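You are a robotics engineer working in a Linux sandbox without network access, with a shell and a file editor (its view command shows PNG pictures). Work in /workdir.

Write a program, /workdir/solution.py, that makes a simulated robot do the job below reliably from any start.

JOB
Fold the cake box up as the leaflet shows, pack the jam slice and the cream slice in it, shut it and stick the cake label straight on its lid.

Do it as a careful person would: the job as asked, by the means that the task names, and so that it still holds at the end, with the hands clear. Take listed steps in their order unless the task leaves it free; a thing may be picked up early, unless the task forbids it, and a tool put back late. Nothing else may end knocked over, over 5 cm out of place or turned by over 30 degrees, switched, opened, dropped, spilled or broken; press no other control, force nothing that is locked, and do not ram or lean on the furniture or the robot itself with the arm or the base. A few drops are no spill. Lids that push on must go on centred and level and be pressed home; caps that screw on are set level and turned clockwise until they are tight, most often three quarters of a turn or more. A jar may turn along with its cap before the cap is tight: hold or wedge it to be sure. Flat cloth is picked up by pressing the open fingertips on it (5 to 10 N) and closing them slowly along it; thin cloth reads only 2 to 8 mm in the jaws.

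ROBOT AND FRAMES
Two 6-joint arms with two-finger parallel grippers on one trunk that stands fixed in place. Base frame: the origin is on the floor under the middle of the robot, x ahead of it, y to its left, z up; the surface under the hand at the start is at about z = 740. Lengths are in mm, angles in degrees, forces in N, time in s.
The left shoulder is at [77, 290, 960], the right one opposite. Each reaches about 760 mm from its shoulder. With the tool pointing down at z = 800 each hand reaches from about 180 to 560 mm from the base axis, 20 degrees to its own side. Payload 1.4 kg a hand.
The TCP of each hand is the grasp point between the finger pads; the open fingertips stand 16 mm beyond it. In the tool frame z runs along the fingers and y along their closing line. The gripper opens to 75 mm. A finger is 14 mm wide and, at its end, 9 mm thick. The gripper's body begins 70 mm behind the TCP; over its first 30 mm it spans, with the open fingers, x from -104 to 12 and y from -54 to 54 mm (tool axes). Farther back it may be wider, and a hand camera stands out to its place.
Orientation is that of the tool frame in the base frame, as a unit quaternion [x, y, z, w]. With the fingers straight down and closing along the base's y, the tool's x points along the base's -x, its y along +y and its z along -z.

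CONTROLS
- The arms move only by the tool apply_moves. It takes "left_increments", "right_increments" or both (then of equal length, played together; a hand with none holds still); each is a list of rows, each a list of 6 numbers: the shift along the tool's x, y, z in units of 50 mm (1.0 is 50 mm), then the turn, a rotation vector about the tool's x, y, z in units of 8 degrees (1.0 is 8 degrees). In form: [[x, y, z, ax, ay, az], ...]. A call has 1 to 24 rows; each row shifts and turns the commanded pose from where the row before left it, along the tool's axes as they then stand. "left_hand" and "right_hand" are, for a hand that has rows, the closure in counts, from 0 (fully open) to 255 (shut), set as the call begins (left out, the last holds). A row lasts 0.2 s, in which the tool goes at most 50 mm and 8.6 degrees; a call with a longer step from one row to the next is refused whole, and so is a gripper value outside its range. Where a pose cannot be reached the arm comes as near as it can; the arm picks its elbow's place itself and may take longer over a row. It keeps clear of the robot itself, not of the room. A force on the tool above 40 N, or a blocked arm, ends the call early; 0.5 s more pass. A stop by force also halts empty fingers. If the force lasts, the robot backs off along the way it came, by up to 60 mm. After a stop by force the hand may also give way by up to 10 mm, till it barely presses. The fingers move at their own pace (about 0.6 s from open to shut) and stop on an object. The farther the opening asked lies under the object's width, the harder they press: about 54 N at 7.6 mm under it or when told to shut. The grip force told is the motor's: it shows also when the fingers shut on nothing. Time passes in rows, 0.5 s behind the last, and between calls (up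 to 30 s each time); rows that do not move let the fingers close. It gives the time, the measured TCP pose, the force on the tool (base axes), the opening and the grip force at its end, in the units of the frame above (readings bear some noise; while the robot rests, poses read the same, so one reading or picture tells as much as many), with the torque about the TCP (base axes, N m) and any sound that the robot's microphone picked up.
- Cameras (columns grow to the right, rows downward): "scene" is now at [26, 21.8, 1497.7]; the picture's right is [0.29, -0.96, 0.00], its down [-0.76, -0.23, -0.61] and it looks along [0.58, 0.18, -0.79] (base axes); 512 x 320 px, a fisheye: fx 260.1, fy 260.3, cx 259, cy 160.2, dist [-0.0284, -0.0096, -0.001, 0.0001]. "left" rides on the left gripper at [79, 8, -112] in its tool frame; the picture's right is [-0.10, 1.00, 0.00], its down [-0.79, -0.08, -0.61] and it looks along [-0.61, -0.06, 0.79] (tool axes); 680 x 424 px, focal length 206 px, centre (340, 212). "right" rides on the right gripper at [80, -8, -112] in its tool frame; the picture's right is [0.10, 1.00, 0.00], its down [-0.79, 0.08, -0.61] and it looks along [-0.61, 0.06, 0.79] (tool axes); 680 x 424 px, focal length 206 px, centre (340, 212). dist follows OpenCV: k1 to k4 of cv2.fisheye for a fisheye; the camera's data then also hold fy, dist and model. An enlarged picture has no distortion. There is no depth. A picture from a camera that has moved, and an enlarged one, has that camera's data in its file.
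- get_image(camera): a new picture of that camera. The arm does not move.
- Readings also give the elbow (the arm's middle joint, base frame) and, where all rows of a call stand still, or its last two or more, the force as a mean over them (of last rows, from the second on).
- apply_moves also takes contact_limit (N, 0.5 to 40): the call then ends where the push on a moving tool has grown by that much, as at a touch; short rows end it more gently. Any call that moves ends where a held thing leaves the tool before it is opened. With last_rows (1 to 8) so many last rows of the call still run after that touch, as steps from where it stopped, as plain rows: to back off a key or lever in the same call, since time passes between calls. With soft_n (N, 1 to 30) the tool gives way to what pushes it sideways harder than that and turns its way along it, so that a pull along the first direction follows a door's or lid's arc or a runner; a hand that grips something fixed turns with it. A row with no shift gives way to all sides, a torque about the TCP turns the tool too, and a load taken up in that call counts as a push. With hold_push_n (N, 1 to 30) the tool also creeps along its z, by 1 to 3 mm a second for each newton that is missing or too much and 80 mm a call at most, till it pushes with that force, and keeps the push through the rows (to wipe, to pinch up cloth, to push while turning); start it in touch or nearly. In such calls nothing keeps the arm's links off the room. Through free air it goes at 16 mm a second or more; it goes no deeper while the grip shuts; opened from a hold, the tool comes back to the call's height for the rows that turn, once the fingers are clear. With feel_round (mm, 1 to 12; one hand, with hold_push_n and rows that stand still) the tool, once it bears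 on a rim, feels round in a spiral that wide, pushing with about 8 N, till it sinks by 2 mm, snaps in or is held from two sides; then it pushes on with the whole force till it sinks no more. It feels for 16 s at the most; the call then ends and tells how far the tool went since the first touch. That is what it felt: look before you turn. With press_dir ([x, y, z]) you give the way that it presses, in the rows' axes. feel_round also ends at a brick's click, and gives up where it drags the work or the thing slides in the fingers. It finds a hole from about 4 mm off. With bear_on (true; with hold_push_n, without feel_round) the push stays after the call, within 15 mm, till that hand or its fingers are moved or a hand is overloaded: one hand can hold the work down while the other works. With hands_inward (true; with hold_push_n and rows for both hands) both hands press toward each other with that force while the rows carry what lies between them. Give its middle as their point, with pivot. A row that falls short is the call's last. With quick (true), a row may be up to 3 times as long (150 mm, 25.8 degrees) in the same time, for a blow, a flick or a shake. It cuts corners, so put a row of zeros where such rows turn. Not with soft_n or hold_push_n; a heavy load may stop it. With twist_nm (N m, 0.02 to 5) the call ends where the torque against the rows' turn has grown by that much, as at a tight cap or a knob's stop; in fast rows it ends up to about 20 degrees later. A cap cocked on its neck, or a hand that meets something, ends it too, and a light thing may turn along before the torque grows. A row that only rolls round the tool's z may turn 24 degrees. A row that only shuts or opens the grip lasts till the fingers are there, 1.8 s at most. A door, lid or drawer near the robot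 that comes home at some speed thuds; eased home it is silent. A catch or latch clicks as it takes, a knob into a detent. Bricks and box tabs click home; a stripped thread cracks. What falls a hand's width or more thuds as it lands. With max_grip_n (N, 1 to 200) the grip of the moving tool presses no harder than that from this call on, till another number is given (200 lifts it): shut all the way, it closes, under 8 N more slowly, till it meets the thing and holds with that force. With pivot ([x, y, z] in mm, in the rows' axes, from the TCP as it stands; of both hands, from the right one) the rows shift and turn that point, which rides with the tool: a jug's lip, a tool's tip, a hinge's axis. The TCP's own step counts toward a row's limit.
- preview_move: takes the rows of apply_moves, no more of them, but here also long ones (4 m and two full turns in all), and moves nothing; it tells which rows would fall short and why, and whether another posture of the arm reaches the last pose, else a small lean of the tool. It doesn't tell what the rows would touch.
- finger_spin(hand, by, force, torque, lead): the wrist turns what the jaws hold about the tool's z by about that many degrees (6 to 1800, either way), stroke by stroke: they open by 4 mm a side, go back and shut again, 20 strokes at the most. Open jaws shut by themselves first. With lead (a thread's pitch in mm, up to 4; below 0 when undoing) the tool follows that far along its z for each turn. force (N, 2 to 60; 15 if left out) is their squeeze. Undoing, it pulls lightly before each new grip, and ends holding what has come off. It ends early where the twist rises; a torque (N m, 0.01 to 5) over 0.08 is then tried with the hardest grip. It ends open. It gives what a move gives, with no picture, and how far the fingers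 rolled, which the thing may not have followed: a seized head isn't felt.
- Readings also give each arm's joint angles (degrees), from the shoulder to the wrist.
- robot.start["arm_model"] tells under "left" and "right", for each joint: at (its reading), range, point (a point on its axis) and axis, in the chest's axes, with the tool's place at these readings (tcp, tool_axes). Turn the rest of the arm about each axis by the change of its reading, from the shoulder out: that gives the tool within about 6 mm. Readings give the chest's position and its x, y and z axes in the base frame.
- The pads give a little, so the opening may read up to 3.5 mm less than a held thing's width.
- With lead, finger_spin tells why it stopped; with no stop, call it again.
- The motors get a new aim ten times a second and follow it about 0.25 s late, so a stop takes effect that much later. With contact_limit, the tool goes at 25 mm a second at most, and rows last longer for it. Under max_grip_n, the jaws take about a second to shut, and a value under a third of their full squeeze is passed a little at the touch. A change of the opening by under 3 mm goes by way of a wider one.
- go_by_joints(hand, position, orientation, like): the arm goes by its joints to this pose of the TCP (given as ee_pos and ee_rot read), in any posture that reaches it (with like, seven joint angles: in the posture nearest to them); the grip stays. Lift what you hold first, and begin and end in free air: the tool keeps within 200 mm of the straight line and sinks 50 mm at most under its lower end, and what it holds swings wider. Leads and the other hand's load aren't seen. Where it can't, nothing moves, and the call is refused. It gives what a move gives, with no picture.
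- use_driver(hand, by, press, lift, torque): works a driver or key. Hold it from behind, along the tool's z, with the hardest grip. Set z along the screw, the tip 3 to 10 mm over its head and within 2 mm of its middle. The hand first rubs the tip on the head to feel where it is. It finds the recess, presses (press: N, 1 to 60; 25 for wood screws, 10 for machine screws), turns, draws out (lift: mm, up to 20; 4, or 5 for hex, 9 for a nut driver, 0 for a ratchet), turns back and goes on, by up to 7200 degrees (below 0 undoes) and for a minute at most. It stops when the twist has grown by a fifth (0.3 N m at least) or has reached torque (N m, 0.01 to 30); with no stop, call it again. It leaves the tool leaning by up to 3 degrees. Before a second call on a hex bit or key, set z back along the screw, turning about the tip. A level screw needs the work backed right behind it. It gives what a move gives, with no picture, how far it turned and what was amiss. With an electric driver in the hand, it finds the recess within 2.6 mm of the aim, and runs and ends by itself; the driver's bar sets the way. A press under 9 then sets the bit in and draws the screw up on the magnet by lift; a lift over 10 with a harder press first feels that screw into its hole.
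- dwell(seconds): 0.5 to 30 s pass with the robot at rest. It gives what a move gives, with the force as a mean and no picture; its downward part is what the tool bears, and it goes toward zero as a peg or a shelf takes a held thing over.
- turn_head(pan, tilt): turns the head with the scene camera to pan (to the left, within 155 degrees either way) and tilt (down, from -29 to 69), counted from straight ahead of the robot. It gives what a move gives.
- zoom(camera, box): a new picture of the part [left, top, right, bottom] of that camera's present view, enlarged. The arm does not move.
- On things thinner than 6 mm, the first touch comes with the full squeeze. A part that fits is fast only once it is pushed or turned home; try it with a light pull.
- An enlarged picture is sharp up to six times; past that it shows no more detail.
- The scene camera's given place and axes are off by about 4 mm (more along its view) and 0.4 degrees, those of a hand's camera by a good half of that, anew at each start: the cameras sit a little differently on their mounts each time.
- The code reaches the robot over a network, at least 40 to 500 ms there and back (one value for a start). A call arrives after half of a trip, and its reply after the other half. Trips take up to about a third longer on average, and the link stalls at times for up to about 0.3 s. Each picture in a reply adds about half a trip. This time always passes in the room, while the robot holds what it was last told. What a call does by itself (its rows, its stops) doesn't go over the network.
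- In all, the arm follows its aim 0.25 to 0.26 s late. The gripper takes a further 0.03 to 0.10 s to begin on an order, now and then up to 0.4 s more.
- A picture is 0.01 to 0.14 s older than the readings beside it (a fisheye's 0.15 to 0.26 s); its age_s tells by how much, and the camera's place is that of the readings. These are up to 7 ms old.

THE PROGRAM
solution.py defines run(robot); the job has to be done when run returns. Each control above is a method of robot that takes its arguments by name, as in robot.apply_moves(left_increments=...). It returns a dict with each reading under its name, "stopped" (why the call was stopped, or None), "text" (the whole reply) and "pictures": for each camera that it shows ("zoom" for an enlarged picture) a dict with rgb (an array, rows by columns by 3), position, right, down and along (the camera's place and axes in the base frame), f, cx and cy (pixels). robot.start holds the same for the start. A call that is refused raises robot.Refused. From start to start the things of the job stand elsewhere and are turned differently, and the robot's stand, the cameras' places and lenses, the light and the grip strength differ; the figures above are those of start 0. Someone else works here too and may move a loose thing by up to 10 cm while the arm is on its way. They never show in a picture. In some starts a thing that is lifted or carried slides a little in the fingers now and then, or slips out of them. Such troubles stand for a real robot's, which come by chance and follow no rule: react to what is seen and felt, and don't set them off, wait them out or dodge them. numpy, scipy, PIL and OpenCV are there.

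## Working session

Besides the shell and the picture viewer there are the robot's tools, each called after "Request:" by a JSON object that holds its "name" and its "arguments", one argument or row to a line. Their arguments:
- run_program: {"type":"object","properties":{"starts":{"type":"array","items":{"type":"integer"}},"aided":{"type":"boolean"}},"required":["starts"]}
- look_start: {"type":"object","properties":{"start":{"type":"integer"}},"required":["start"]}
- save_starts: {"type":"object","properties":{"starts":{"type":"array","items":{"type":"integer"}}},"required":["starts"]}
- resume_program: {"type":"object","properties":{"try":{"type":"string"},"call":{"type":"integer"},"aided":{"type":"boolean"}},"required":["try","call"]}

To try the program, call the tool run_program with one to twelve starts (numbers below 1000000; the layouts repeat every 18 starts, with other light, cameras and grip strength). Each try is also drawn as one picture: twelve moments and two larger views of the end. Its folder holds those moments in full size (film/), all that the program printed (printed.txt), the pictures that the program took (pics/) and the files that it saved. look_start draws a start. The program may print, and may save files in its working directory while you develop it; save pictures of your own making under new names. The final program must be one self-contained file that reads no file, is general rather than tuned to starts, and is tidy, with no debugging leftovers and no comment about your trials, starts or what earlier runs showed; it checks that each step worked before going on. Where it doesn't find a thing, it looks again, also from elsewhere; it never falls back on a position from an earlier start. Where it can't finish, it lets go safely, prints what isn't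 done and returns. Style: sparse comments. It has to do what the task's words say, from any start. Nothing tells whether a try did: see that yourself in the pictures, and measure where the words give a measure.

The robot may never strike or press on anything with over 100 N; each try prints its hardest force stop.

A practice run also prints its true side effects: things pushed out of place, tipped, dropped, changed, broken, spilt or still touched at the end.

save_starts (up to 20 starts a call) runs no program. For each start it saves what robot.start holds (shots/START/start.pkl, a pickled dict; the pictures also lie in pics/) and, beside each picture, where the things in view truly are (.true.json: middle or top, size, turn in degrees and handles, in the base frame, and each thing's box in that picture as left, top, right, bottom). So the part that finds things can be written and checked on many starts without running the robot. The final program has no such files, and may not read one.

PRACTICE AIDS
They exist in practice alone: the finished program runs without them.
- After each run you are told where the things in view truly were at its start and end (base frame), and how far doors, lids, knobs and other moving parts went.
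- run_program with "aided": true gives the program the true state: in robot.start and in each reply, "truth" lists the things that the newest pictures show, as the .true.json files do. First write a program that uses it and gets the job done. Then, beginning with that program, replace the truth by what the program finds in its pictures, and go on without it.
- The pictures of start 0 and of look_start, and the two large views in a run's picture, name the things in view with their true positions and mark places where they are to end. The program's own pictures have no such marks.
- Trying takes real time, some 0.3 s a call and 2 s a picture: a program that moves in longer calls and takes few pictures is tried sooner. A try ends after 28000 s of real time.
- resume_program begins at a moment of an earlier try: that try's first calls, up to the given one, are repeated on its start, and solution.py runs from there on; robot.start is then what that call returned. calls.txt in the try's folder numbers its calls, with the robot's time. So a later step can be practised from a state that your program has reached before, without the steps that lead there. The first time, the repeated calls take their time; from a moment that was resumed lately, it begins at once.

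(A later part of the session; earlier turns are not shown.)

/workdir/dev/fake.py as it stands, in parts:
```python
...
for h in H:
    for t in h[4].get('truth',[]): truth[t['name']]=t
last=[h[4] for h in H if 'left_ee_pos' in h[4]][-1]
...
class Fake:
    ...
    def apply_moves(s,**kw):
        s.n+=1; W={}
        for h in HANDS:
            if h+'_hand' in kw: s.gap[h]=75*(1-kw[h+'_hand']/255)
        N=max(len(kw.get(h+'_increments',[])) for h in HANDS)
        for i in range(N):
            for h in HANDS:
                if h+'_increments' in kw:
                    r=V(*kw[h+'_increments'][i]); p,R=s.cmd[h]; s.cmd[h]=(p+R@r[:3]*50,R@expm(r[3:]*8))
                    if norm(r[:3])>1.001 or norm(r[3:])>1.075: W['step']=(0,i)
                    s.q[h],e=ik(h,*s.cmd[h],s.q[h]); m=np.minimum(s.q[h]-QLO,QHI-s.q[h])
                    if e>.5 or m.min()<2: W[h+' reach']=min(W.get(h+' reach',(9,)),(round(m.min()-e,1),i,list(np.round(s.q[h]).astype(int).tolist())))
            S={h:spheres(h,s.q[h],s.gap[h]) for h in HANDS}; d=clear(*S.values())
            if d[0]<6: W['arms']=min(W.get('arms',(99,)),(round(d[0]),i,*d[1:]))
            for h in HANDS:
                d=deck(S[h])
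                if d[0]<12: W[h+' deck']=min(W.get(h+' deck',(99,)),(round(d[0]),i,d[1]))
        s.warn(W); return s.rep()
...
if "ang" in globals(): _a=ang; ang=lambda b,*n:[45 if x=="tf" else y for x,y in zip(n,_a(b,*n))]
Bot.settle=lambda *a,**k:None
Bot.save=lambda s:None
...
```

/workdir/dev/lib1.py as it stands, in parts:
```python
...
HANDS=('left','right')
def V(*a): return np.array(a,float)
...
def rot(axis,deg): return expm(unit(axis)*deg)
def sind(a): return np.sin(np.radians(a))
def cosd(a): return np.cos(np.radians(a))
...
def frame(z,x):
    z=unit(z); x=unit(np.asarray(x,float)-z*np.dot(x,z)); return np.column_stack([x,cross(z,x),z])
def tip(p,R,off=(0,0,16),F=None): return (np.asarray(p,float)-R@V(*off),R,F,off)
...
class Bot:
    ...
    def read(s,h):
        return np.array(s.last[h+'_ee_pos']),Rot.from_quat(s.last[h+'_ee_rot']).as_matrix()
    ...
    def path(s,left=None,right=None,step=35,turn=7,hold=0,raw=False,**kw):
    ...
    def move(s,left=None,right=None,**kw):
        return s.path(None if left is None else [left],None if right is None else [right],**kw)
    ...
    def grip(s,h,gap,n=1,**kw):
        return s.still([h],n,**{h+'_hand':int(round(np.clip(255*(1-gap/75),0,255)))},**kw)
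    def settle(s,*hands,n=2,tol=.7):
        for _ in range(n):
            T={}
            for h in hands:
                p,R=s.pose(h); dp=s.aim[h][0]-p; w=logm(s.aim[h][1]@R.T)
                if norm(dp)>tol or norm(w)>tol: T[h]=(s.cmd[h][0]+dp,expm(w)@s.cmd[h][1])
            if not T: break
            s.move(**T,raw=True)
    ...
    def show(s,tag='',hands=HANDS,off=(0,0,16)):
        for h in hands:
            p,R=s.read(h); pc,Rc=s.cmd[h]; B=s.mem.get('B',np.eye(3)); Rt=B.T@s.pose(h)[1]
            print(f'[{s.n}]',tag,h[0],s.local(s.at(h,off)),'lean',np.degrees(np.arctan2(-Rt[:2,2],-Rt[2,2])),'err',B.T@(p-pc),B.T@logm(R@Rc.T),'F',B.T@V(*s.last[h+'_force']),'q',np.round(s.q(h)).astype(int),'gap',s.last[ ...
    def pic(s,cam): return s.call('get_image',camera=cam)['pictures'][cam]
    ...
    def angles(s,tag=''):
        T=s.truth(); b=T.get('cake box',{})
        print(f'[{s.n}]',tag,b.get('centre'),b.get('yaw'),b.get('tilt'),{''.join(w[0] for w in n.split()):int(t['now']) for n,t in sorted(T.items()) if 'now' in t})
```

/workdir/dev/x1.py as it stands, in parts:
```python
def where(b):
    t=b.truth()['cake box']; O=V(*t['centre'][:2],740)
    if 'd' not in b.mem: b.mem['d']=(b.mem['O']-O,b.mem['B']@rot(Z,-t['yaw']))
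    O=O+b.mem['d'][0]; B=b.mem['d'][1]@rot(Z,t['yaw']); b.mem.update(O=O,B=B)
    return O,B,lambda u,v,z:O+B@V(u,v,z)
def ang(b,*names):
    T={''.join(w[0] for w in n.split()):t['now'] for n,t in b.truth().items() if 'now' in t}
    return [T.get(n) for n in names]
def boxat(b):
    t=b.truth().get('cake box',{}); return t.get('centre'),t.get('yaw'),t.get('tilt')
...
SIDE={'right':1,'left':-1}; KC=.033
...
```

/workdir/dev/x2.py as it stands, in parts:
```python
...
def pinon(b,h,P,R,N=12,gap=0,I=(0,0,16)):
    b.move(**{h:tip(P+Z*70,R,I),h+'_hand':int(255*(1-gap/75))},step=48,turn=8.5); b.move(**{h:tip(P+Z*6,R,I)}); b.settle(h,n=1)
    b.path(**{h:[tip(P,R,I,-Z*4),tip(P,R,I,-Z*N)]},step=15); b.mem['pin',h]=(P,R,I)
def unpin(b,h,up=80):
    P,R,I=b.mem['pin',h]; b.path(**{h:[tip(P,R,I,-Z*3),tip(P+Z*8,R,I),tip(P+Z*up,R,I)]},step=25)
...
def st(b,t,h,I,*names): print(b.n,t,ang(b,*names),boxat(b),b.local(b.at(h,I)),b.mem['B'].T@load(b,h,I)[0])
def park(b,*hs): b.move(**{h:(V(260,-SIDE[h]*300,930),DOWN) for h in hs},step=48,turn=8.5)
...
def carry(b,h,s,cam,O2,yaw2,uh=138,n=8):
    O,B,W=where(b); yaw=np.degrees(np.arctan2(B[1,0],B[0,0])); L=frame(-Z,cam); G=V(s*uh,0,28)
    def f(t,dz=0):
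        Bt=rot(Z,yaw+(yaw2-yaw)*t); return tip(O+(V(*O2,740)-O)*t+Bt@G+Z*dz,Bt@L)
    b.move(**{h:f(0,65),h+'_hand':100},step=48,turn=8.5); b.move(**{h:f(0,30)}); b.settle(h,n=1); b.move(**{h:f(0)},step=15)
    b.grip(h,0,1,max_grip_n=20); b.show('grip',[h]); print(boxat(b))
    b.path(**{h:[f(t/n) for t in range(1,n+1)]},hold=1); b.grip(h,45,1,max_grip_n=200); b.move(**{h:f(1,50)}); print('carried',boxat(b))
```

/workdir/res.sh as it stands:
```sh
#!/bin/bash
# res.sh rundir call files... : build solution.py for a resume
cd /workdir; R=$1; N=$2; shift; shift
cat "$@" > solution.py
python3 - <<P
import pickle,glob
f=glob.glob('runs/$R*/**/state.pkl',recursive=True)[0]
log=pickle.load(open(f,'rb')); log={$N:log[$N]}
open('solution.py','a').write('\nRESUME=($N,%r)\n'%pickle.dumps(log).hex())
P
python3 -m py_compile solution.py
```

Request:
{"name": "resume_program", "arguments": {
  "try": "043_start3",
  "call": 99,
  "aided": true
}}

```text
start 3: the program ran to its end; ended at 210 s after 47 calls; force stops 0; side effects: none; picture: runs/044_start3/film.png
truly, at the start (base frame, mm): cake box middle [407.0, -41.0, 741.0], turned -89.0 degrees; jam slice middle [354.0, 199.0, 753.0], turned -63.0 degrees; cake box inside top [411.0, -41.0, 742.0], turned -89.0 degrees; cream slice middle [621.0, 228.0, 753.0], turned -139.0 degrees; cake label middle [468.0, -371.0, 815.0], turned -108.0 degrees; cake box right front ear middle [339.0, -145.0, 741.0], turned to -0.0 degrees (shut 90.0, open 0.0); cake box left front ear middle [335.0, 61.0, 741.0], turned to -0.0 degrees (shut 90.0, open 0.0); cake box right outer wall middle [409.0, -153.0, 741.0], turned to -0.0 degrees (shut 90.0, open 0.0); cake box right wall top middle [409.0, -181.0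, 741.0], turned to -0.0 degrees (shut 90.0, open 0.0); cake box front wall middle [335.0, -42.0, 741.0], turned to 0.0 degrees (shut 90.0, open 0.0); cake box right inner wall middle [410.0, -209.0, 741.0], turned to -0.0 degrees (shut 90.0, open 0.0); cake box left outer wall middle [405.0, 71.0, 741.0], turned to -0.0 degrees (shut 90.0, open 0.0); cake box left wall top middle [405.0, 99.0, 741.0], turned to -0.0 degrees (shut 90.0, open 0.0); cake box left inner wall middle [404.0, 127.0, 741.0], turned to -0.0 degrees (shut 90.0, open 0.0); cake box right back ear middle [479.0, -143.0, 741.0], turned to 0.0 degrees (shut 90.0, open 0.0); cake box left back ear middle [475.0, 63.0, 741.0], turned to 0.0 degrees (shut 90.0, open 0.0)
truly, at the end (base frame, mm): cake box middle [349.0, -99.0, 741.0], turned -2.0 degrees; jam slice middle [336.0, 356.0, 753.0], turned -1.0 degrees; cake box inside top [349.0, -95.0, 742.0], turned -2.0 degrees; cream slice middle [621.0, 228.0, 753.0], turned -139.0 degrees; cake label middle [468.0, -371.0, 815.0], turned -108.0 degrees; cake box left front ear middle [246.0, -154.0, 764.0], turned to -29.0 degrees (shut 90.0, open 0.0); cake box front wall middle [347.0, -148.0, 766.0], turned to 83.7 degrees (shut 90.0, open 0.0); cake box left inner wall middle [208.0, -94.0, 767.0], turned to 83.9 degrees (shut 90.0, open 0.0); cake box tuck flap middle [354.0, 47.0, 862.0], turned to 34.9 degrees (shut 90.0, open 0.0); cake box left outer wall middle [237.0, -95.0, 741.0], turned to -0.2 degrees (shut 90.0, open 0.0); cake box right front ear middle [448.0, -160.0, 764.0], turned to -27.2 degrees (shut 90.0, open 0.0); cake box left back ear middle [248.0, -41.0, 763.0], turned to -1.1 degrees (shut 90.0, open 0.0); label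 feeder middle [513.0, -386.0, 777.0], turned -108.0 degrees; cake box left lid wing middle [256.0, 6.0, 816.0], turned to 0.4 degrees (shut 90.0, open 0.0); cake box back wall middle [351.0, -44.0, 765.0], turned to 68.8 degrees (shut 90.0, open 0.0); cake box lid middle [352.0, 3.0, 815.0], turned to -33.9 degrees (shut 90.0, open 0.0)
truly, parts that move: cake box right front ear turns from 90 (shut) to 0 (open) degrees: -0 at the start, -43 to -0 on the way, -27.2 at the end; cake box left front ear turns from 90 (shut) to 0 (open) degrees: -0 at the start, -43 to 0.4 on the way, -29 at the end; cake box right outer wall turns from 90 (shut) to 0 (open) degrees: -0 at the start, -0 to 0.6 on the way, 0.6 at the end; cake box right wall top turns from 90 (shut) to 0 (open) degrees: -0 at the start, -0 to -0 on the way, -0 at the end; cake box front wall turns from 90 (shut) to 0 (open) degrees: 0 at the start, 0 to 155.2 on the way, 83.7 at the end; cake box right inner wall turns from 90 (shut) to 0 (open) degrees: -0 at the start, -0 to 82.5 on the way, 82.5 at the end; cake box left outer wall turns from 90 (shut) to 0 (open) degrees: -0 at the start, -0.2 to 0.3 on the way, -0.2 at the end; cake box left wall top turns from 90 (shut) to 0 (open) degrees: -0 at the start, -0 to -0 on the way, -0 at the end
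[-0.2 27. ] err [-1.1  0.8  1. ] [-0.5 -0.   0.3] F [ 0.3 -0.6  0.4] q [ 16  31 121  19  63  16] gap 0.7 44.3
125 (15, 22, 55) [84.0, 12.7, 6.3, 36.9, 0.4] ([353.0, -74.0, 741.0], -2.0, 0) [-22.3 195.4  61.6] [1.  1.1 3.2]
126 (35, 47, 70) [84.0, 33.9, 9.0, 27.6, 0.4] ([353.0, -73.0, 741.0], -2.0, 0) [-22.  162.1 113.7] [ 4.4 -3.2  4.5]
127 (55, 70, 82) [84.0, 57.2, 8.6, 16.1, 0.4] ([353.0, -73.0, 741.0], -1.0, 0) [-23.3 113.6 150.6] [ 14.8 -12.1   7.5]
128 (78, 93, 92) [84.0, 85.1, 7.6, -2.6, 0.4] ([353.0, -73.0, 741.0], -1.0, 0) [-22.7  46.  167.1] [ 16.7 -18.6   9.8]
129 (55, 55, 75) [84.0, 51.9, 3.3, 22.0, 0.4] ([353.0, -73.0, 741.0], -1.0, 0) [-22.1 135.8 138.7] [-3.4  4.7 -2.2]
130 (35, 20, 55) [84.0, 23.7, -0.4, 33.8, 0.4] ([353.0, -73.0, 741.0], -1.0, 0) [-22.8 190.1  76.9] [ 1.5  0.7 -2.2]
131 (30, 0, 45) [84.0, 11.4, -2.9, 38.3, 0.4] ([353.0, -73.0, 741.0], -2.0, 0) [-23.5 201.2  41.7] [ 2.3 -4.4 -4.4]
132 (45, -5, 45) [83.9, 12.2, -4.0, 38.9, 0.4] ([353.0, -75.0, 741.0], -1.0, 0) [-23.6 197.1  42.8] [ -0.2 -11.8  -1.6]
133 (65, 8, 45) [83.9, 23.5, -5.3, 30.8, 0.4] ([353.0, -77.0, 741.0], -1.0, 0) [-25.  187.5  68.5] [  6.1 -13.3  -3.2]
134 (90, 30, 55) [83.8, 57.7, -25.6, 26.4, 0.4] ([354.0, -82.0, 741.0], -1.0, 0) [-22.7 151.  112.9] [ -2.9 -11.9  -7.7]
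135 (110, 50, 68) [83.7, 114.9, -67.2, 18.4, 0.4] ([354.0, -82.0, 741.0], -1.0, 0) [-21.9  84.5 136.1] [ 1.4 -4.  -3.3]
136 (130, 70, 82) [83.7, 140.2, -78.6, 20.5, -4.6] ([354.0, -82.0, 741.0], -1.0, 0) [-21.4  42.3 137.5] [ 1.8 -3.4 -5.1]
137 free [83.7, 80.1, -40.0, 42.1, -1.1] ([356.0, -158.0, 742.0], -2.0, 1) [-18.7  41.1 135.4] [-1.4 -0.5 -5.4]
138 (145, 78, 88) [83.7, 65.5, -39.2, 68.0, -1.1] ([354.0, -215.0, 746.0], -2.0, 6) [-18.   15.3 103.4] [-6.7  6.3 -3. ]
139 (160, 84, 92) [83.7, 65.1, -32.4, 93.6, -1.1] ([355.0, -239.0, 765.0], -1.0, 31) [-18.1   4.9  57.8] [ 20.9 -25.1   3.6]
140 (140, 80, 88) [83.7, 64.9, -32.1, 56.4, -1.1] ([351.0, -197.0, 741.0], -2.0, 0) [-18.7  21.3 124.1] [-4.9  4.1 -0.7]
141 (110, 65, 80) [83.7, 68.3, -32.1, 38.6, -1.1] ([349.0, -133.0, 747.0], -2.0, 6) [-22.2  71.  148.4] [-2.3  2.1  0.5]
142 (88, 52, 75) [83.7, 68.3, -32.1, 35.0, -1.1] ([349.0, -99.0, 745.0], -2.0, 5) [-22.9 110.  142.3] [-1.   1.1  0.3]
144 rest [83.7, 68.8, -33.9, 34.9, None] ([349.0, -99.0, 741.0], -2.0, 0) [-25.5 123.8 192.2] [ 9.5 -3.5  5.4]
[146]  [349.0, -99.0, 741.0] -2.0 0 {'bw': 68, 'fw': 83, 'lbe': -1, 'lfe': -29, 'liw': 83, 'llw': 0, 'low': 0, 'l': -33, 'rfe': -27, 'tf': 34}
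```

View /workdir/runs/044_start3/film.png

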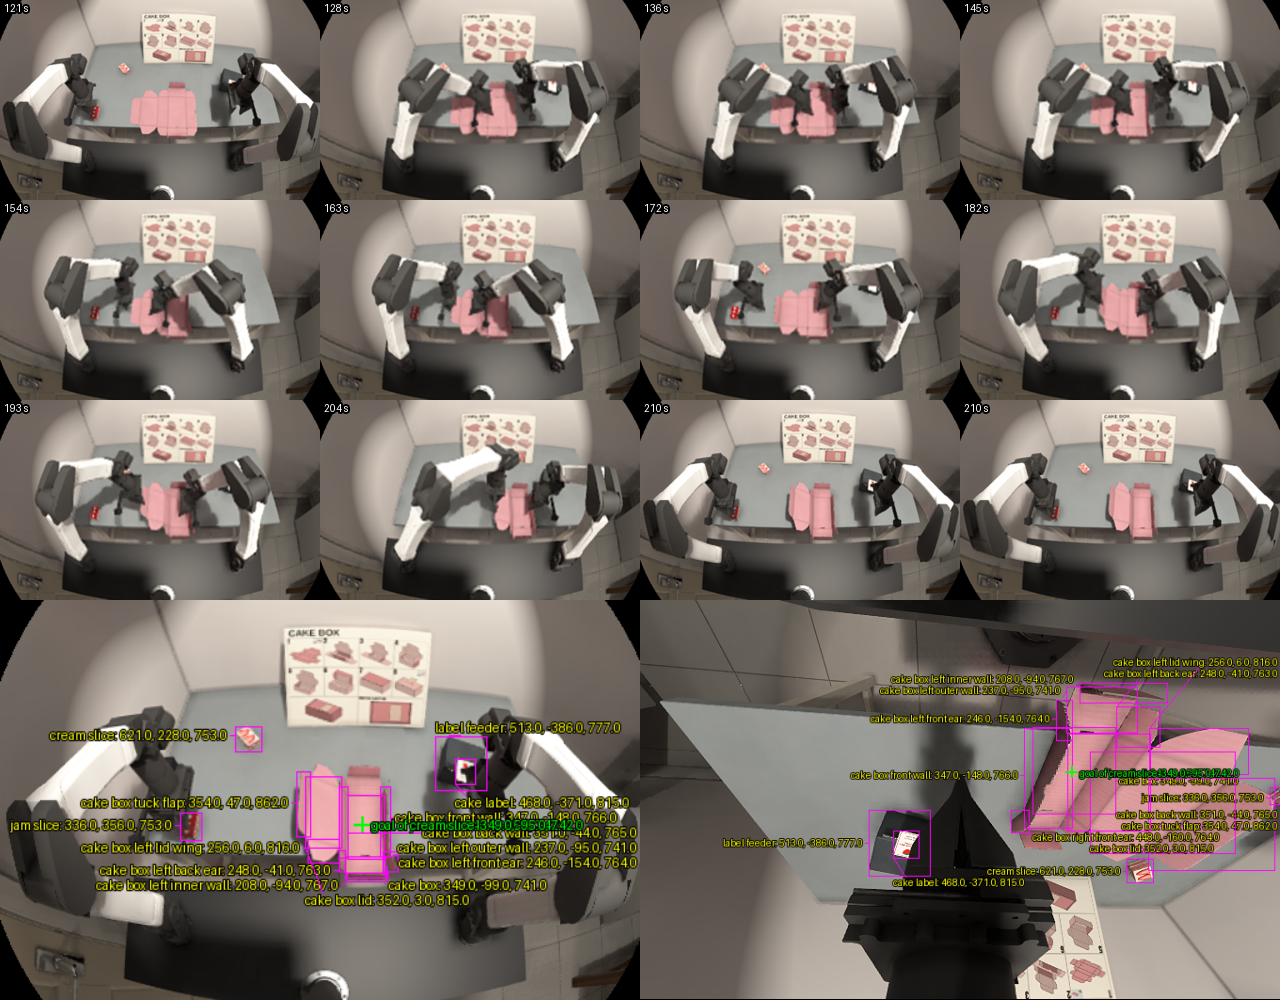

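```bash
cd /workdir && head -c 2500 runs/044_start3/printed.txt
```

```text
104 pin [84.0, -0.0, 0.1, 0.0, 0.3] ([353.0, -74.0, 741.0], -2.0, 0) [-24.  135.3  -2.3] [  1.   -0.6 -15.8]
110 45 [84.0, -0.0, 0.1, 26.1, 0.3] ([353.0, -74.0, 741.0], -2.0, 0) [-19.9 227.1  21.2] [ 0.6 -8.1  2.3]
111 60 [84.0, -0.0, 0.1, 36.9, 0.3] ([353.0, -74.0, 741.0], -2.0, 0) [-20.2 222.8  28.8] [-0.2 -5.7  2.1]
112 75 [84.0, -0.0, 0.0, 57.0, 0.3] ([353.0, -74.0, 741.0], -2.0, 0) [-20.1 210.7  39.9] [ 0.  -6.2 -3.6]
113 95 [84.0, -0.0, 0.1, 106.1, 0.3] ([353.0, -74.0, 741.0], -2.0, 0) [-19.7 177.   39.5] [ 4.3 -2.9 -1.8]
114 115 [84.0, -0.0, 0.1, 126.7, 0.3] ([353.0, -74.0, 741.0], -2.0, 0) [-20.8 162.8  33.8] [-0.3 -1.3 -1.6]
115 off [84.0, -0.0, 0.1, 63.6, 0.3] ([353.0, -74.0, 741.0], -2.0, 0) [-24.4 249.3  53.4] [1.3 0.3 2.1]
120 pin [84.0, 0.0, 0.0, 63.5, 0.3] ([353.0, -74.0, 741.0], -2.0, 0) [-22.7  -7.1  -2.1] [  1.8   0.2 -15.6]
124 grip [84.0, 0.0, -0.0, 62.8, 0.4] ([353.0, -74.0, 741.0], -2.0, 0) [-23.1 198.1  21.4] [ 5.5 -2.1 -0.9]
[124]  l [-23.1 198.1  21.4] lean [-0.2 27. ] err [-1.1  0.8  1. ] [-0.5 -0.   0.3] F [ 0.3 -0.6  0.4] q [ 16  31 121  19  63  16] gap 0.7 44.3
125 (15, 22, 55) [84.0, 12.7, 6.3, 36.9, 0.4] ([353.0, -74.0, 741.0], -2.0, 0) [-22.3 195.4  61.6] [1.  1.1 3.2]
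126 (35, 47, 70) [84.0, 33.9, 9.0, 27.6, 0.4] ([353.0, -73.0, 741.0], -2.0, 0) [-22.  162.1 113.7] [ 4.4 -3.2  4.5]
127 (55, 70, 82) [84.0, 57.2, 8.6, 16.1, 0.4] ([353.0, -73.0, 741.0], -1.0, 0) [-23.3 113.6 150.6] [ 14.8 -12.1   7.5]
128 (78, 93, 92) [84.0, 85.1, 7.6, -2.6, 0.4] ([353.0, -73.0, 741.0], -1.0, 0) [-22.7  46.  167.1] [ 16.7 -18.6   9.8]
129 (55, 55, 75) [84.0, 51.9, 3.3, 22.0, 0.4] ([353.0, -73.0, 741.0], -1.0, 0) [-22.1 135.8 138.7] [-3.4  4.7 -2.2]
130 (35, 20, 55) [84.0, 23.7, -0.4, 33.8, 0.4] ([353.0, -73.0, 741.0], -1.0, 0) [-22.8 190.1  76.9] [ 1.5  0.7 -2.2]
131 (30, 0, 45) [84.0, 11.4, -2.9, 38.3, 0.4] ([353.0, -73.0, 741.0], -2.0, 0) [-23.5 201.2  41.7] [ 2.3 -4.4 -4.4]
132 (45, -5, 45) [83.9, 12.2, -4.0, 38.9, 0.4] ([353.0, -75.0, 741.0], -1.0, 0) [-23.6 197.1  42.8] [ -0.2 -11.8  -1.6]
133 (65, 8, 45) [83.9, 23.5, -5.3, 30.8, 0.4] ([353.0, -77.0, 741.0], -1.0, 0) [-25.  187.5  68.5] [  6.1 -13.3  -3.2]
134 (90, 30, 55) [83.8, 57.7, -25.6, 26.4, 0.4] ([354.0, -82.0, 741.0], -1.0, 0) [-22.7 151.  112.9] [ -2.9 -11.9  -7.7]
135 (110, 50, 68) [83.7, 114.9, -67.2, 18.4, 0.4] ([354.0, -82.0, 741.0], -1.0, 0) [-21.9  84.5 136.1] [ 1.4 -4.  -3.3]
136 (130, 70, 82) [83.7, 140.2, -78.6, 20.5, -4.6] ([354.0, -82.0, 741.0], -1.0, 0) [-21.4  42.3 
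```

```bash
cd /workdir && cat dev/e26.py; cat > dev/x3.py <<'E'
def holder(b,h,u=35,v=-8,lean=30,N=12):
    O,B,W=where(b); U,Vv=B[:,0],B[:,1]; s=SIDE[h]
    pinon(b,h,W(s*u,v,1.5),rot(Vv,s*lean)@frame(-Z,-Vv),N,I=(0,-8*s,16))
def ears(b,h,top=135):
    O,B,W=where(b); U,Vv=B[:,0],B[:,1]; s=SIDE[h]; nm=('fw','bw',h[0]+'fe',h[0]+'be',h[0]+'iw',h[0]+'lw')
    def e(t,wall,a,r,lean,up=0,z=17):
        d=Vv*t*cosd(wall)+Z*sind(wall); n=Z*cosd(wall)-Vv*t*sind(wall)
        P=W(s*83.3,t*46,.7)+d*z+(s*U*cosd(a)+n*sind(a))*r-(n*cosd(a)-s*U*sind(a))*9; P[2]=max(P[2],747)
        return tip(P+Z*up,rot(Vv,s*lean)@frame(-Z,-Vv))
    fw,bw,fe,be=ang(b,*nm[:4]); I=(0,0,16)
    b.move(**{h:e(-1,fw,fe-25,28,5,65),h+'_hand':255},step=48,turn=8.5); b.settle(h,n=1); b.move(**{h:e(-1,fw,fe-25,28,5)},step=15); st(b,'down',h,I,*nm)
    for a,l in((0,5),(30,5),(60,8),(90,12),(115,18),(top,22)):
        b.move(**{h:e(-1,fw,a,28,l)},step=10); st(b,a,h,I,*nm)
    b.path(**{h:[e(-1,fw,100,30,15),e(-1,fw,60,36,5),e(-1,fw,60,36,5,60)]},step=15); st(b,'rest',h,I,*nm)
    R=rot(Vv,s*35)@frame(-Z,-Vv)
    b.path(**{h:[tip(W(s*150,60,75),R),tip(W(s*140,68,25),R)]},step=25); b.settle(h,n=1); b.move(**{h:e(1,bw,-12,30,35)},step=15); st(b,'down',h,I,*nm)
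    for a,l in((10,35),(35,25),(60,18),(90,18),(115,22),(top,25)):
        b.move(**{h:e(1,bw,a,28,l)},step=10); st(b,a,h,I,*nm)
    b.path(**{h:[e(1,bw,100,30,15),e(1,bw,70,38,8),e(1,bw,70,38,8,60)]},step=15); st(b,'rest',h,I,*nm)
def side(b,h):
    O,B,W=where(b); U,Vv=B[:,0],B[:,1]; s=SIDE[h]; nm=('fw','bw')+tuple(h[0]+n for n in('fe','be','ow','wt','iw'))
    def f(u,z,lean,gap,P=0,N=0): return tip(W(s*u,0,z),rot(Vv,s*lean)@frame(-Z,-Vv),(0,-s*gap/2,16),-s*U*P-Z*N)
    def a(al,r,lean,P=0,dz=0): return f(85.6+r*cosd(al),r*sind(al)+dz,lean,75,P)
    I=(0,-s*37.5,16)
    b.move(**{h:f(153,75,0,75),h+'_hand':0},step=48,turn=8.5); b.settle(h,n=1); b.path(**{h:[f(153,5,0,75),f(143,4,0,75,1)]},step=15); st(b,'down',h,I,*nm)
    for p in((15,57,0,2),(30,56,0,2),(45,55,0,2,-3),(60,54,0,1,-6),(75,52,5,1,-8),(88,44,20,1)):
        b.move(**{h:a(*p)},step=8); st(b,p[0],h,I,*nm)
    b.move(**{h:f(86.5,43,45,75,1)},step=8); st(b,'tilt',h,I,*nm)
    for z,lean,gap in((43,45,58),(43,45,40),(42,20,40),(42,0,40),(28,0,28),(18,0,16)):
        b.move(**{h:f(86.5,z,lean,gap),h+'_hand':int(255*(1-gap/75))},step=8,hold=1); st(b,(z,lean,gap),h,(0,-s*gap/2,16),*nm)
    b.move(**{h:f(86.5,18,0,6),h+'_hand':255},max_grip_n=20,hold=5); st(b,'shut',h,(0,0,16),*nm); b.show('',[h])
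    b.move(**{h:f(86.5,16,0,6,0,10)},hold=2); st(b,'press',h,(0,0,16),*nm)
    b.move(**{h:f(86.5,17,0,6)}); b.grip(h,30,1,max_grip_n=200); st(b,'open',h,(0,0,16),*nm); b.move(**{h:f(86.5,90,0,6)},step=20); st(b,'rest',h,(0,0,16),*nm)
E
cat > dev/e31.py <<'E'
def run(robot):
    b=Bot(robot); b.pic('scene'); carry(b,'right',1,-Y,(370,0),-90); park(b,'right'); b.pic('scene')
    holder(b,'left'); ears(b,'right'); side(b,'right'); unpin(b,'left'); park(b,*HANDS); b.pic('scene'); b.angles()
E
./res.sh 044 146 dev/lib1.py dev/x1.py dev/x2.py dev/x3.py dev/e31.py; python3 dev/fake.py 044 146 2>&1 | tail -20; grep -n "sideflap\|I=(0" dev/x2.py | head
```

```text
def run(robot):
    b=Bot(robot); where(b); shift_slice(b,'jam slice',(330,360),0)
    sideflap(b,'left'); sideflap(b,'right'); park(b,'left')
    carry(b,'right',1,-Y,(355,-70),0); park(b,*HANDS); b.pic('scene'); b.angles()
189 ['run:3', 'side:-3'] {'P left reach': (111, 0), 'P right reach': (257, 0), 'P right table': (-156, 0, 'body'), 'P arms': (-13, 0, 'body', 'arm0')}
190 ['run:3', 'side:-3'] {'right reach': (np.float64(-255.0), 3, [34, 118, 2, 88, 91, -49]), 'left deck': (-8, 0, 'cam'), 'arms': (0, 4, 'arm1', 'arm0')}
190 ['run:3', 'side:-3'] {'P left reach': (111, 0), 'P right reach': (245, 0), 'P right table': (-156, 0, 'body'), 'P arms': (-12, 0, 'body', 'arm0')}
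191 ['run:3', 'side:-3'] {'right reach': (np.float64(-248.8), 0, [34, 118, 2, 88, 91, -49]), 'arms': (1, 0, 'arm1', 'arm0'), 'left deck': (-8, 0, 'cam')}
191 ['run:3', 'side:-3'] {'P left reach': (111, 0), 'P right reach': (237, 0), 'P right table': (-156, 0, 'body'), 'P arms': (-10, 0, 'body', 'arm0')}
192 ['run:3', 'side:-3'] {'right reach': (np.float64(-239.1), 0, [34, 118, 2, 88, 91, -50]), 'arms': (2, 0, 'arm1', 'arm0'), 'left deck': (-8, 0, 'cam')}
192 ['run:3', 'side:-2'] {'P left reach': (111, 0), 'P right reach': (238, 0), 'P right table': (-156, 0, 'body'), 'P arms': (-8, 0, 'body', 'arm0')}
193 ['run:3', 'side:-2'] {'right reach': (np.float64(-236.4), 1, [33, 118, 2, 88, 91, -50]), 'arms': (4, 0, 'arm1', 'arm0'), 'left deck': (-8, 0, 'cam')}
193 ['run:3', 'side:-1'] {'P left reach': (111, 0), 'P right reach': (237, 0), 'P right table': (-156, 0, 'body'), 'P arms': (-8, 0, 'body', 'arm0')}
194 ['run:3', 'side:-1'] {'right reach': (np.float64(-225.1), 0, [33, 118, 2, 88, 90, -50]), 'arms': (5, 0, 'arm1', 'arm0'), 'left deck': (-8, 0, 'cam')}
194 ['run:3', 'side:0'] {'P left reach': (111, 0), 'P right reach': (238, 0), 'P right table': (-156, 0, 'body'), 'P arms': (-8, 0, 'body', 'arm0')}
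195 ['run:3', 'side:0'] {'right reach': (np.float64(-235.5), 1, [33, 118, 2, 88, 91, -50]), 'arms': (5, 0, 'arm1', 'arm0'), 'left deck': (-8, 0, 'cam')}
196 ['run:3', 'side:0', 'grip:-123', 'still:-125'] {'right reach': (np.float64(-235.5), 0, [33, 118, 2, 88, 91, -50]), 'arms': (5, 0, 'arm1', 'arm0'), 'left deck': (-8, 0, 'cam')}
196 ['run:3', 'side:0'] {'P left reach': (111, 0), 'P right reach': (304, 0), 'P right table': (-156, 0, 'body'), 'P arms': (-8, 0, 'body', 'arm0')}
197 ['run:3', 'side:0'] {'right reach': (np.float64(-301.8), 3, [33, 118, 2, 88, 91, -50]), 'arms': (5, 0, 'arm1', 'arm0'), 'left deck': (-8, 0, 'cam')}
197 ['run:3', 'unpin:-66'] {'P left reach': (111, 2), 'P right reach': (304, 2), 'P right table': (-156, 0, 'body'), 'P arms': (-8, 0, 'body', 'arm0')}
198 ['run:3', 'unpin:-66'] {'left reach': (np.float64(-108.4), 3, [64, 41, 107, 16, 116, 118]), 'left deck': (-8, 0, 'cam'), 'arms': (-7, 6, 'fing', 'arm0')}
198 ['run:3', 'park:-53'] {'P left reach': (17, 0), 'P right reach': (396, 0), 'P right table': (-157, 0, 'body'), 'P right feeder': (-7, 0, 'arm0')}
199 ['run:3', 'park:-53'] {'left reach': (np.float64(-66.6), 0, [61, 24, 112, 26, 112, 118]), 'right reach': (np.float64(-399.5), 10, [5, 118, 2, 88, 92, 6])}
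dry run done
2:def pinon(b,h,P,R,N=12,gap=0,I=(0,0,16)):
8:    R0=tilt@frame(-Z,cam); ax=cross(Z,o); I=(0,-face*np.sign(R0[:,1]@o),16)
26:def sideflap(b,h):
28:    pinon(b,g,W(-s*45,-15,1.5),rot(Vv,-s*15)@frame(-Z,-Vv),I=(0,8*s,16))
```

```bash
cd /workdir && python3 - <<'E'
s=open('dev/x2.py').read()
s=s.replace("b.move(**{h:f(1,50)}); print('carried',boxat(b))","b.move(**{h:f(1,50)}); print('carried',boxat(b))\n    b.mem.update(O=V(*O2,740),B=rot(Z,yaw2))")
open('dev/x2.py','w').write(s)
s=open('dev/fake.py').read()
s=s.replace("Bot.settle=","where=lambda b:(b.mem['O'],b.mem['B'],lambda u,v,z,O=b.mem['O'],B=b.mem['B']:O+B@V(u,v,z))\nBot.settle=")
s=s.replace("W[h+' reach']=min(W.get(h+' reach',(9,)),(round(m.min()-e,1)","W[h+' reach']=min(W.get(h+' reach',(9,)),(round(float(m.min()-e),1)")
s=s.replace("for t in h[4].get('truth',[]): truth","for t in h[4].get('truth',[]): truth")
open('dev/fake.py','w').write(s)
s=open('dev/x1.py').read()
s=s.replace("""    return [T.get(n) for n in names]""","""    K=b.mem.setdefault('ang',{}); K.update(T)
    return [K.get(n,0)+(0 if n in T else .001) for n in names]""")
open('dev/x1.py','w').write(s)
E
./res.sh 044 146 dev/lib1.py dev/x1.py dev/x2.py dev/x3.py dev/e31.py; python3 dev/fake.py 044 146 2>&1 | tail -20
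```

```text
dry run done
```

Request:
{"name": "resume_program", "arguments": {
  "try": "044_start3",
  "call": 146,
  "aided": true
}}

```text
start 3: the program ran to its end; ended at 286 s after 58 calls; force stops 0; side effects: none; picture: runs/045_start3/film.png
truly, at the start (base frame, mm): cake box middle [407.0, -41.0, 741.0], turned -89.0 degrees; jam slice middle [354.0, 199.0, 753.0], turned -63.0 degrees; cake box inside top [411.0, -41.0, 742.0], turned -89.0 degrees; cream slice middle [621.0, 228.0, 753.0], turned -139.0 degrees; cake label middle [468.0, -371.0, 815.0], turned -108.0 degrees; cake box right front ear middle [339.0, -145.0, 741.0], turned to -0.0 degrees (shut 90.0, open 0.0); cake box left front ear middle [335.0, 61.0, 741.0], turned to -0.0 degrees (shut 90.0, open 0.0); cake box right outer wall middle [409.0, -153.0, 741.0], turned to -0.0 degrees (shut 90.0, open 0.0); cake box right wall top middle [409.0, -181.0, 741.0], turned to -0.0 degrees (shut 90.0, open 0.0); cake box front wall middle [335.0, -42.0, 741.0], turned to 0.0 degrees (shut 90.0, open 0.0); cake box right inner wall middle [410.0, -209.0, 741.0], turned to -0.0 degrees (shut 90.0, open 0.0); cake box left outer wall middle [405.0, 71.0, 741.0], turned to -0.0 degrees (shut 90.0, open 0.0); cake box left wall top middle [405.0, 99.0, 741.0], turned to -0.0 degrees (shut 90.0, open 0.0); cake box left inner wall middle [404.0, 127.0, 741.0], turned to -0.0 degrees (shut 90.0, open 0.0); cake box right back ear middle [479.0, -143.0, 741.0], turned to 0.0 degrees (shut 90.0, open 0.0); cake box left back ear middle [475.0, 63.0, 741.0], turned to 0.0 degrees (shut 90.0, open 0.0)
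truly, at the end (base frame, mm): cake box middle [372.0, 2.0, 741.0], turned -90.0 degrees; jam slice middle [336.0, 356.0, 753.0], turned -1.0 degrees; cake box inside top [376.0, 2.0, 742.0], turned -90.0 degrees; cream slice middle [621.0, 228.0, 753.0], turned -139.0 degrees; cake label middle [468.0, -371.0, 815.0], turned -108.0 degrees; cake box left inner wall middle [373.0, 144.0, 767.0], turned to 83.6 degrees (shut 90.0, open 0.0); cake box right inner wall middle [371.0, -140.0, 767.0], turned to 82.4 degrees (shut 90.0, open 0.0); cake box left front ear middle [314.0, 103.0, 764.0], turned to -28.9 degrees (shut 90.0, open 0.0); cake box right front ear middle [319.0, -100.0, 765.0], turned to -10.2 degrees (shut 90.0, open 0.0); cake box left wall top middle [373.0, 143.0, 742.0], turned to 9.0 degrees (shut 90.0, open 0.0); cake box left outer wall middle [372.0, 114.0, 741.0], turned to 0.2 degrees (shut 90.0, open 0.0); cake box right outer wall middle [371.0, -110.0, 741.0], turned to 0.0 degrees (shut 90.0, open 0.0); cake box left back ear middle [433.0, 105.0, 760.0], turned to -0.8 degrees (shut 90.0, open 0.0); cake box right back ear middle [421.0, -95.0, 769.0], turned to 45.9 degrees (shut 90.0, open 0.0); label feeder middle [513.0, -386.0, 777.0], turned -108.0 degrees; cake box left lid wing middle [495.0, 98.0, 793.0], turned to 0.3 degrees (shut 90.0, open 0.0)
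truly, parts that move: cake box right front ear turns from 90 (shut) to 0 (open) degrees: -0 at the start, -29 to 2.2 on the way, -10.2 at the end; cake box left front ear turns from 90 (shut) to 0 (open) degrees: -0 at the start, -29 to -0 on the way, -28.9 at the end; cake box right outer wall turns from 90 (shut) to 0 (open) degrees: -0 at the start, -0.1 to 3.9 on the way, 0 at the end; cake box right wall top turns from 90 (shut) to 0 (open) degrees: -0 at the start, -0 to -0 on the way, -0 at the end; cake box front wall turns from 90 (shut) to 0 (open) degrees: 0 at the start, 0 to 132 on the way, 84 at the end; cake box right inner wall turns from 90 (shut) to 0 (open) degrees: -0 at the start, -0 to 122.3 on the way, 82.4 at the end; cake box left outer wall turns from 90 (shut) to 0 (open) degrees: -0 at the start, -0.2 to 0.2 on the way, 0.2 at the end; cake box left wall top turns from 90 (shut) to 0 (open) degrees: -0 at the start, -0 to 9.1 on the way, 9 at the end
6.6  30.7  91.7] [-2.7  4.1  2.1]
183 down [84.1, 49.2, -10.2, 60.3, 0.0, 0.001, 87.4] ([372.0, 2.0, 741.0], -90.0, 0) [140.4   1.6   7. ] [-1.5  0.7 -1.6]
184 15 [84.1, 49.2, -10.2, 60.3, 3.9, 0.001, 96.4] ([372.0, 2.0, 741.0], -90.0, 0) [139.    1.1  11. ] [-3.9  2.7  1.8]
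185 30 [84.0, 49.2, -10.2, 60.3, 3.2, 0.001, 106.3] ([372.0, 3.0, 741.0], -90.0, 0) [130.3   1.   24.8] [-2.4  1.5  1.5]
186 45 [84.0, 49.2, -10.2, 60.3, 1.7, 0.001, 114.1] ([372.0, 3.0, 741.0], -90.0, 0) [119.4   3.3  33.7] [-1.2 -0.7  1. ]
187 60 [84.0, 49.2, -10.2, 60.3, 2.1, 0.001, 117.9] ([372.0, 3.0, 741.0], -90.0, 0) [109.6   0.1  41.4] [-5.2  8.1  0.1]
188 75 [84.0, 49.2, -10.2, 60.3, 1.8, 0.001, 122.3] ([372.0, 3.0, 741.0], -90.0, 0) [94.9 -1.1 42.2] [0.  1.4 0.1]
189 88 [84.0, 49.2, -10.2, 60.3, 1.0, 0.001, 82.5] ([372.0, 3.0, 741.0], -90.0, 0) [82.9 -0.  44.4] [0.4 0.7 0.2]
190 tilt [84.0, 49.2, -10.2, 60.3, 1.0, 0.001, 82.5] ([372.0, 3.0, 741.0], -90.0, 0) [82.5 -1.9 44.4] [ 1.4  0.9 -0.4]
191 (43, 45, 58) [84.0, 49.2, -10.2, 60.3, 1.0, 0.001, 82.5] ([372.0, 3.0, 741.0], -90.0, 0) [84.6  0.9 47.6] [ 0.6  0.6 -2.7]
192 (43, 45, 40) [84.0, 49.2, -10.2, 60.3, 1.0, 0.001, 82.5] ([372.0, 3.0, 741.0], -90.0, 0) [84.9  1.7 46.6] [ 0.7  0.9 -2.3]
193 (42, 20, 40) [84.0, 49.2, -10.2, 60.3, 1.0, 0.001, 82.5] ([372.0, 2.0, 741.0], -90.0, 0) [85.5  0.5 45.7] [-2.6  7.5 -1.5]
194 (42, 0, 40) [84.0, 49.2, -10.2, 60.3, 1.0, 0.001, 82.5] ([372.0, 2.0, 741.0], -90.0, 0) [86.6  0.1 44.8] [-6.8 10.4 -0.5]
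195 (28, 0, 28) [84.0, 49.2, -10.2, 60.3, 1.0, 0.001, 82.5] ([372.0, 2.0, 741.0], -90.0, 0) [84.3 -0.5 32.4] [-0.3  2.4 -1.9]
196 (18, 0, 16) [84.0, 49.2, -10.2, 60.3, 1.0, 0.001, 82.5] ([372.0, 2.0, 741.0], -90.0, 0) [83.8 -0.2 23.8] [-3.2  7.7 -2.6]
197 shut [84.0, 49.3, -10.2, 59.8, 1.0, 0.001, 82.5] ([372.0, 2.0, 741.0], -90.0, 0) [83.6 -0.  20.9] [-2.4  5.4 -1.4]
[197]  r [83.6 -0.  20.9] lean [-0.2 -0.5] err [ 0.1 -0.2  2.9] [ 0.4 -0.2 -0.2] F [-0.5  0.7  0.2] q [31 44 91 45 90 36] gap 0.0 0.0
198 press [84.0, 49.1, -10.2, 27.1, 0.0, 0.001, 82.4] ([372.0, 2.0, 741.0], -90.0, 0) [89.7  3.2  2.3] [-0.7  2.7 -4. ]
200 open [84.0, 49.2, -10.2, 33.2, 0.0, 0.001, 82.4] ([372.0, 2.0, 741.0], -90.0, 0) [85.7 -1.7 12.9] [-1.5  3.8  1.7]
201 rest [84.0, 49.2, -10.2, 45.9, 0.0, 0.001, 82.4] ([372.0, 2.0, 741.0], -90.0, 0) [86.7 -1.8 87. ] [-2.9  5.5  2.1]
[204]  [372.0, 2.0, 741.0] -90.0 0 {'lbe': 0, 'lfe': -28, 'liw': 83, 'llw': 0, 'low': 0, 'lwt': 9, 'rbe': 45, 'rfe': -10, 'riw': 82, 'row': 0}
```

```bash
cd /workdir && head -c 3300 runs/045_start3/printed.txt | cut -c1-170; ls runs/045_start3/film runs/045_start3/pics | head -40
```

```text
[152] grip r [140.1   1.1  29.7] lean [ 0. -0.] err [2.1 1.  1.7] [0.  0.  0.1] F [-0.8 -0.4 -0.1] q [ 29  62  56  63  89 -54] gap 1.4 21.6
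([348.0, -94.0, 741.0], -2.0, 0)
carried ([372.0, 1.0, 741.0], -91.0, 0)
164 down [80.6, 49.8, -29.0, 0.001, 82.4, 0.001] ([372.0, 2.0, 741.0], -91.0, 0) [ 91.1 -76.1  35.2] [ -1.7   2.7 -14.7]
165 0 [96.5, 49.8, -26.0, -0.8, 82.4, 0.001] ([372.0, 2.0, 741.0], -91.0, 0) [ 93.  -60.4  37.8] [  3.2   0.3 -12. ]
166 30 [120.1, 49.8, 2.2, -0.8, 82.4, 0.001] ([372.0, 2.0, 741.0], -91.0, 0) [ 98.4 -36.9  31. ] [ 0.3  3.2 -6.4]
167 60 [131.8, 49.7, 0.6, -0.8, 82.4, 0.001] ([372.0, 2.0, 741.0], -91.0, 0) [101.8 -33.7  25.1] [-1.   4.7 -3.1]
168 90 [131.8, 49.7, 0.6, -0.8, 82.4, 0.001] ([372.0, 2.0, 741.0], -91.0, 0) [ 98.5 -33.8  25.8] [-3.2  8.  -4.6]
169 115 [131.8, 49.7, 0.6, -0.8, 82.4, 0.001] ([372.0, 2.0, 741.0], -91.0, 0) [ 91.2 -33.2  27.3] [-1.8  0.6 -6.7]
170 135 [132.0, 49.7, 0.6, -0.8, 82.4, 0.001] ([372.0, 2.0, 741.0], -91.0, 0) [ 89.5 -33.4  27.5] [-6.   0.5 -9. ]
171 rest [84.1, 49.6, -10.2, -0.8, 82.4, 0.001] ([372.0, 2.0, 741.0], -91.0, 0) [106.4 -24.1  77.2] [ 1.4 -1.3  1.9]
174 down [84.1, 37.2, -10.199, -3.4, 82.4, 0.1] ([372.0, 2.0, 741.0], -90.0, 0) [127.2  74.2  11.7] [-6.6  6.4 -4.7]
175 10 [84.1, 37.4, -10.199, -3.4, 82.4, 0.1] ([372.0, 2.0, 741.0], -90.0, 0) [127.2  74.2  12.3] [-5.4 -5.4 -1.4]
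176 35 [84.1, 38.6, -10.199, 4.8, 82.4, 0.1] ([372.0, 2.0, 741.0], -90.0, 0) [128.   70.1  19.3] [-5.  -4.5 -0.9]
177 60 [84.1, 47.2, -10.199, 13.9, 82.4, 0.1] ([372.0, 2.0, 741.0], -90.0, 0) [126.6  61.1  27. ] [-6.  -1.9 -1.7]
178 90 [84.1, 48.5, -10.199, 26.5, 82.4, 0.1] ([372.0, 2.0, 741.0], -90.0, 0) [121.9  53.6  32.4] [-7.9 -2.1 -2.9]
179 115 [84.1, 49.3, -10.2, 87.7, 82.4, 0.1] ([372.0, 3.0, 741.0], -90.0, 0) [89.7 36.7 38.1] [-0.3 -6.9 -4.9]
180 135 [84.1, 49.3, -10.2, 121.0, 82.4, 0.1] ([372.0, 3.0, 741.0], -90.0, 0) [74.1 38.7 33.5] [-1.5  0.4 -2.2]
181 rest [84.1, 49.3, -10.199, 60.3, 82.4, 0.1] ([372.0, 3.0, 741.0], -90.0, 0) [106.6  30.7  91.7] [-2.7  4.1  2.1]
183 down [84.1, 49.2, -10.2, 60.3, 0.0, 0.001, 87.4] ([372.0, 2.0, 741.0], -90.0, 0) [140.4   1.6   7. ] [-1.5  0.7 -1.6]
184 15 [84.1, 49.2, -10.2, 60.3, 3.9, 0.001, 96.4] ([372.0, 2.0, 741.0], -90.0, 0) [139.    1.1  11. ] [-3.9  2.7  1.8]
185 30 [84.0, 49.2, -10.2, 60.3, 3.2, 0.001, 106.3] ([372.0, 3.0, 741.0], -90.0, 0) [130.3   1.   24.8] [-2.4  1.5  1.5]
186 45 [84.0, 49.2, -10.2, 60.3, 1.7, 0.001, 114.1] ([372.0, 3.0, 741.0], -90.0, 0) [119.4   3.3  33.7] [-1.2 -0.7  1. ]
187 60 [84.0, 49.2, -10.2, 60.3, 2.1, 0.001, 117.9] ([372.0, 3.0, 741.0], -90.0, 0) [109.6   0.1  41.4] [-5.2  8.1  0.1]
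188 75 [84.0, 49.2, -10.2, 60.3, 1.8, 0.001, 122.3] ([372.0, 3.0, 741.0], -90.0, 0) [94.9 -1.1 42.2] [0.  1.4 0.1]
189 88 [84.0, 49.2, -10.2, 60.3, 1.0, 0.001, 82.5] ([372.0, 3.0, 741.0], -90.0, 0) [82.9 -0.  44.4] [0.4 0.7 0.2]
190 tilt [84.0, 49.2, -10.2, 60.3, 1.0, 0.001, 82.5] ([372.0, 3.0, 741.0], -90.0, 0) [82.5 -1.9 44.4] [ 1.4  0.9 -0.4]
191 (43, 45, 58) [84.0, 49.2, -10.2, 60.3, 1.0, 0.001, 82.5] ([372.0, 3.0, 741.0], -90.0, 0) [84.6  0.9 47.6] [ 0.6  0.6 -2.7]
192 (43, 45, 40) [84.0, 49.2, -10.2, 60.3, 1.0, 0.001, 82.5] ([372.0, 3.0, 741.0], -90.0, 0) [84.9  1.7 46.6] [ 0.7  0.9 -2.3]
193 (42, 20, 40) [84.0, 49.2, -10.2, 
runs/045_start3/film:
00_145s.png
01_154s.png
02_172s.png
03_182s.png
04_204s.png
05_210s.png
06_224s.png
07_227s.png
08_253s.png
09_266s.png
10_286s.png
11_286s.png

runs/045_start3/pics:
181_scene.json
181_scene.png
182_scene.json
182_scene.png
193_scene.json
193_scene.png
244_scene.json
244_scene.png
```

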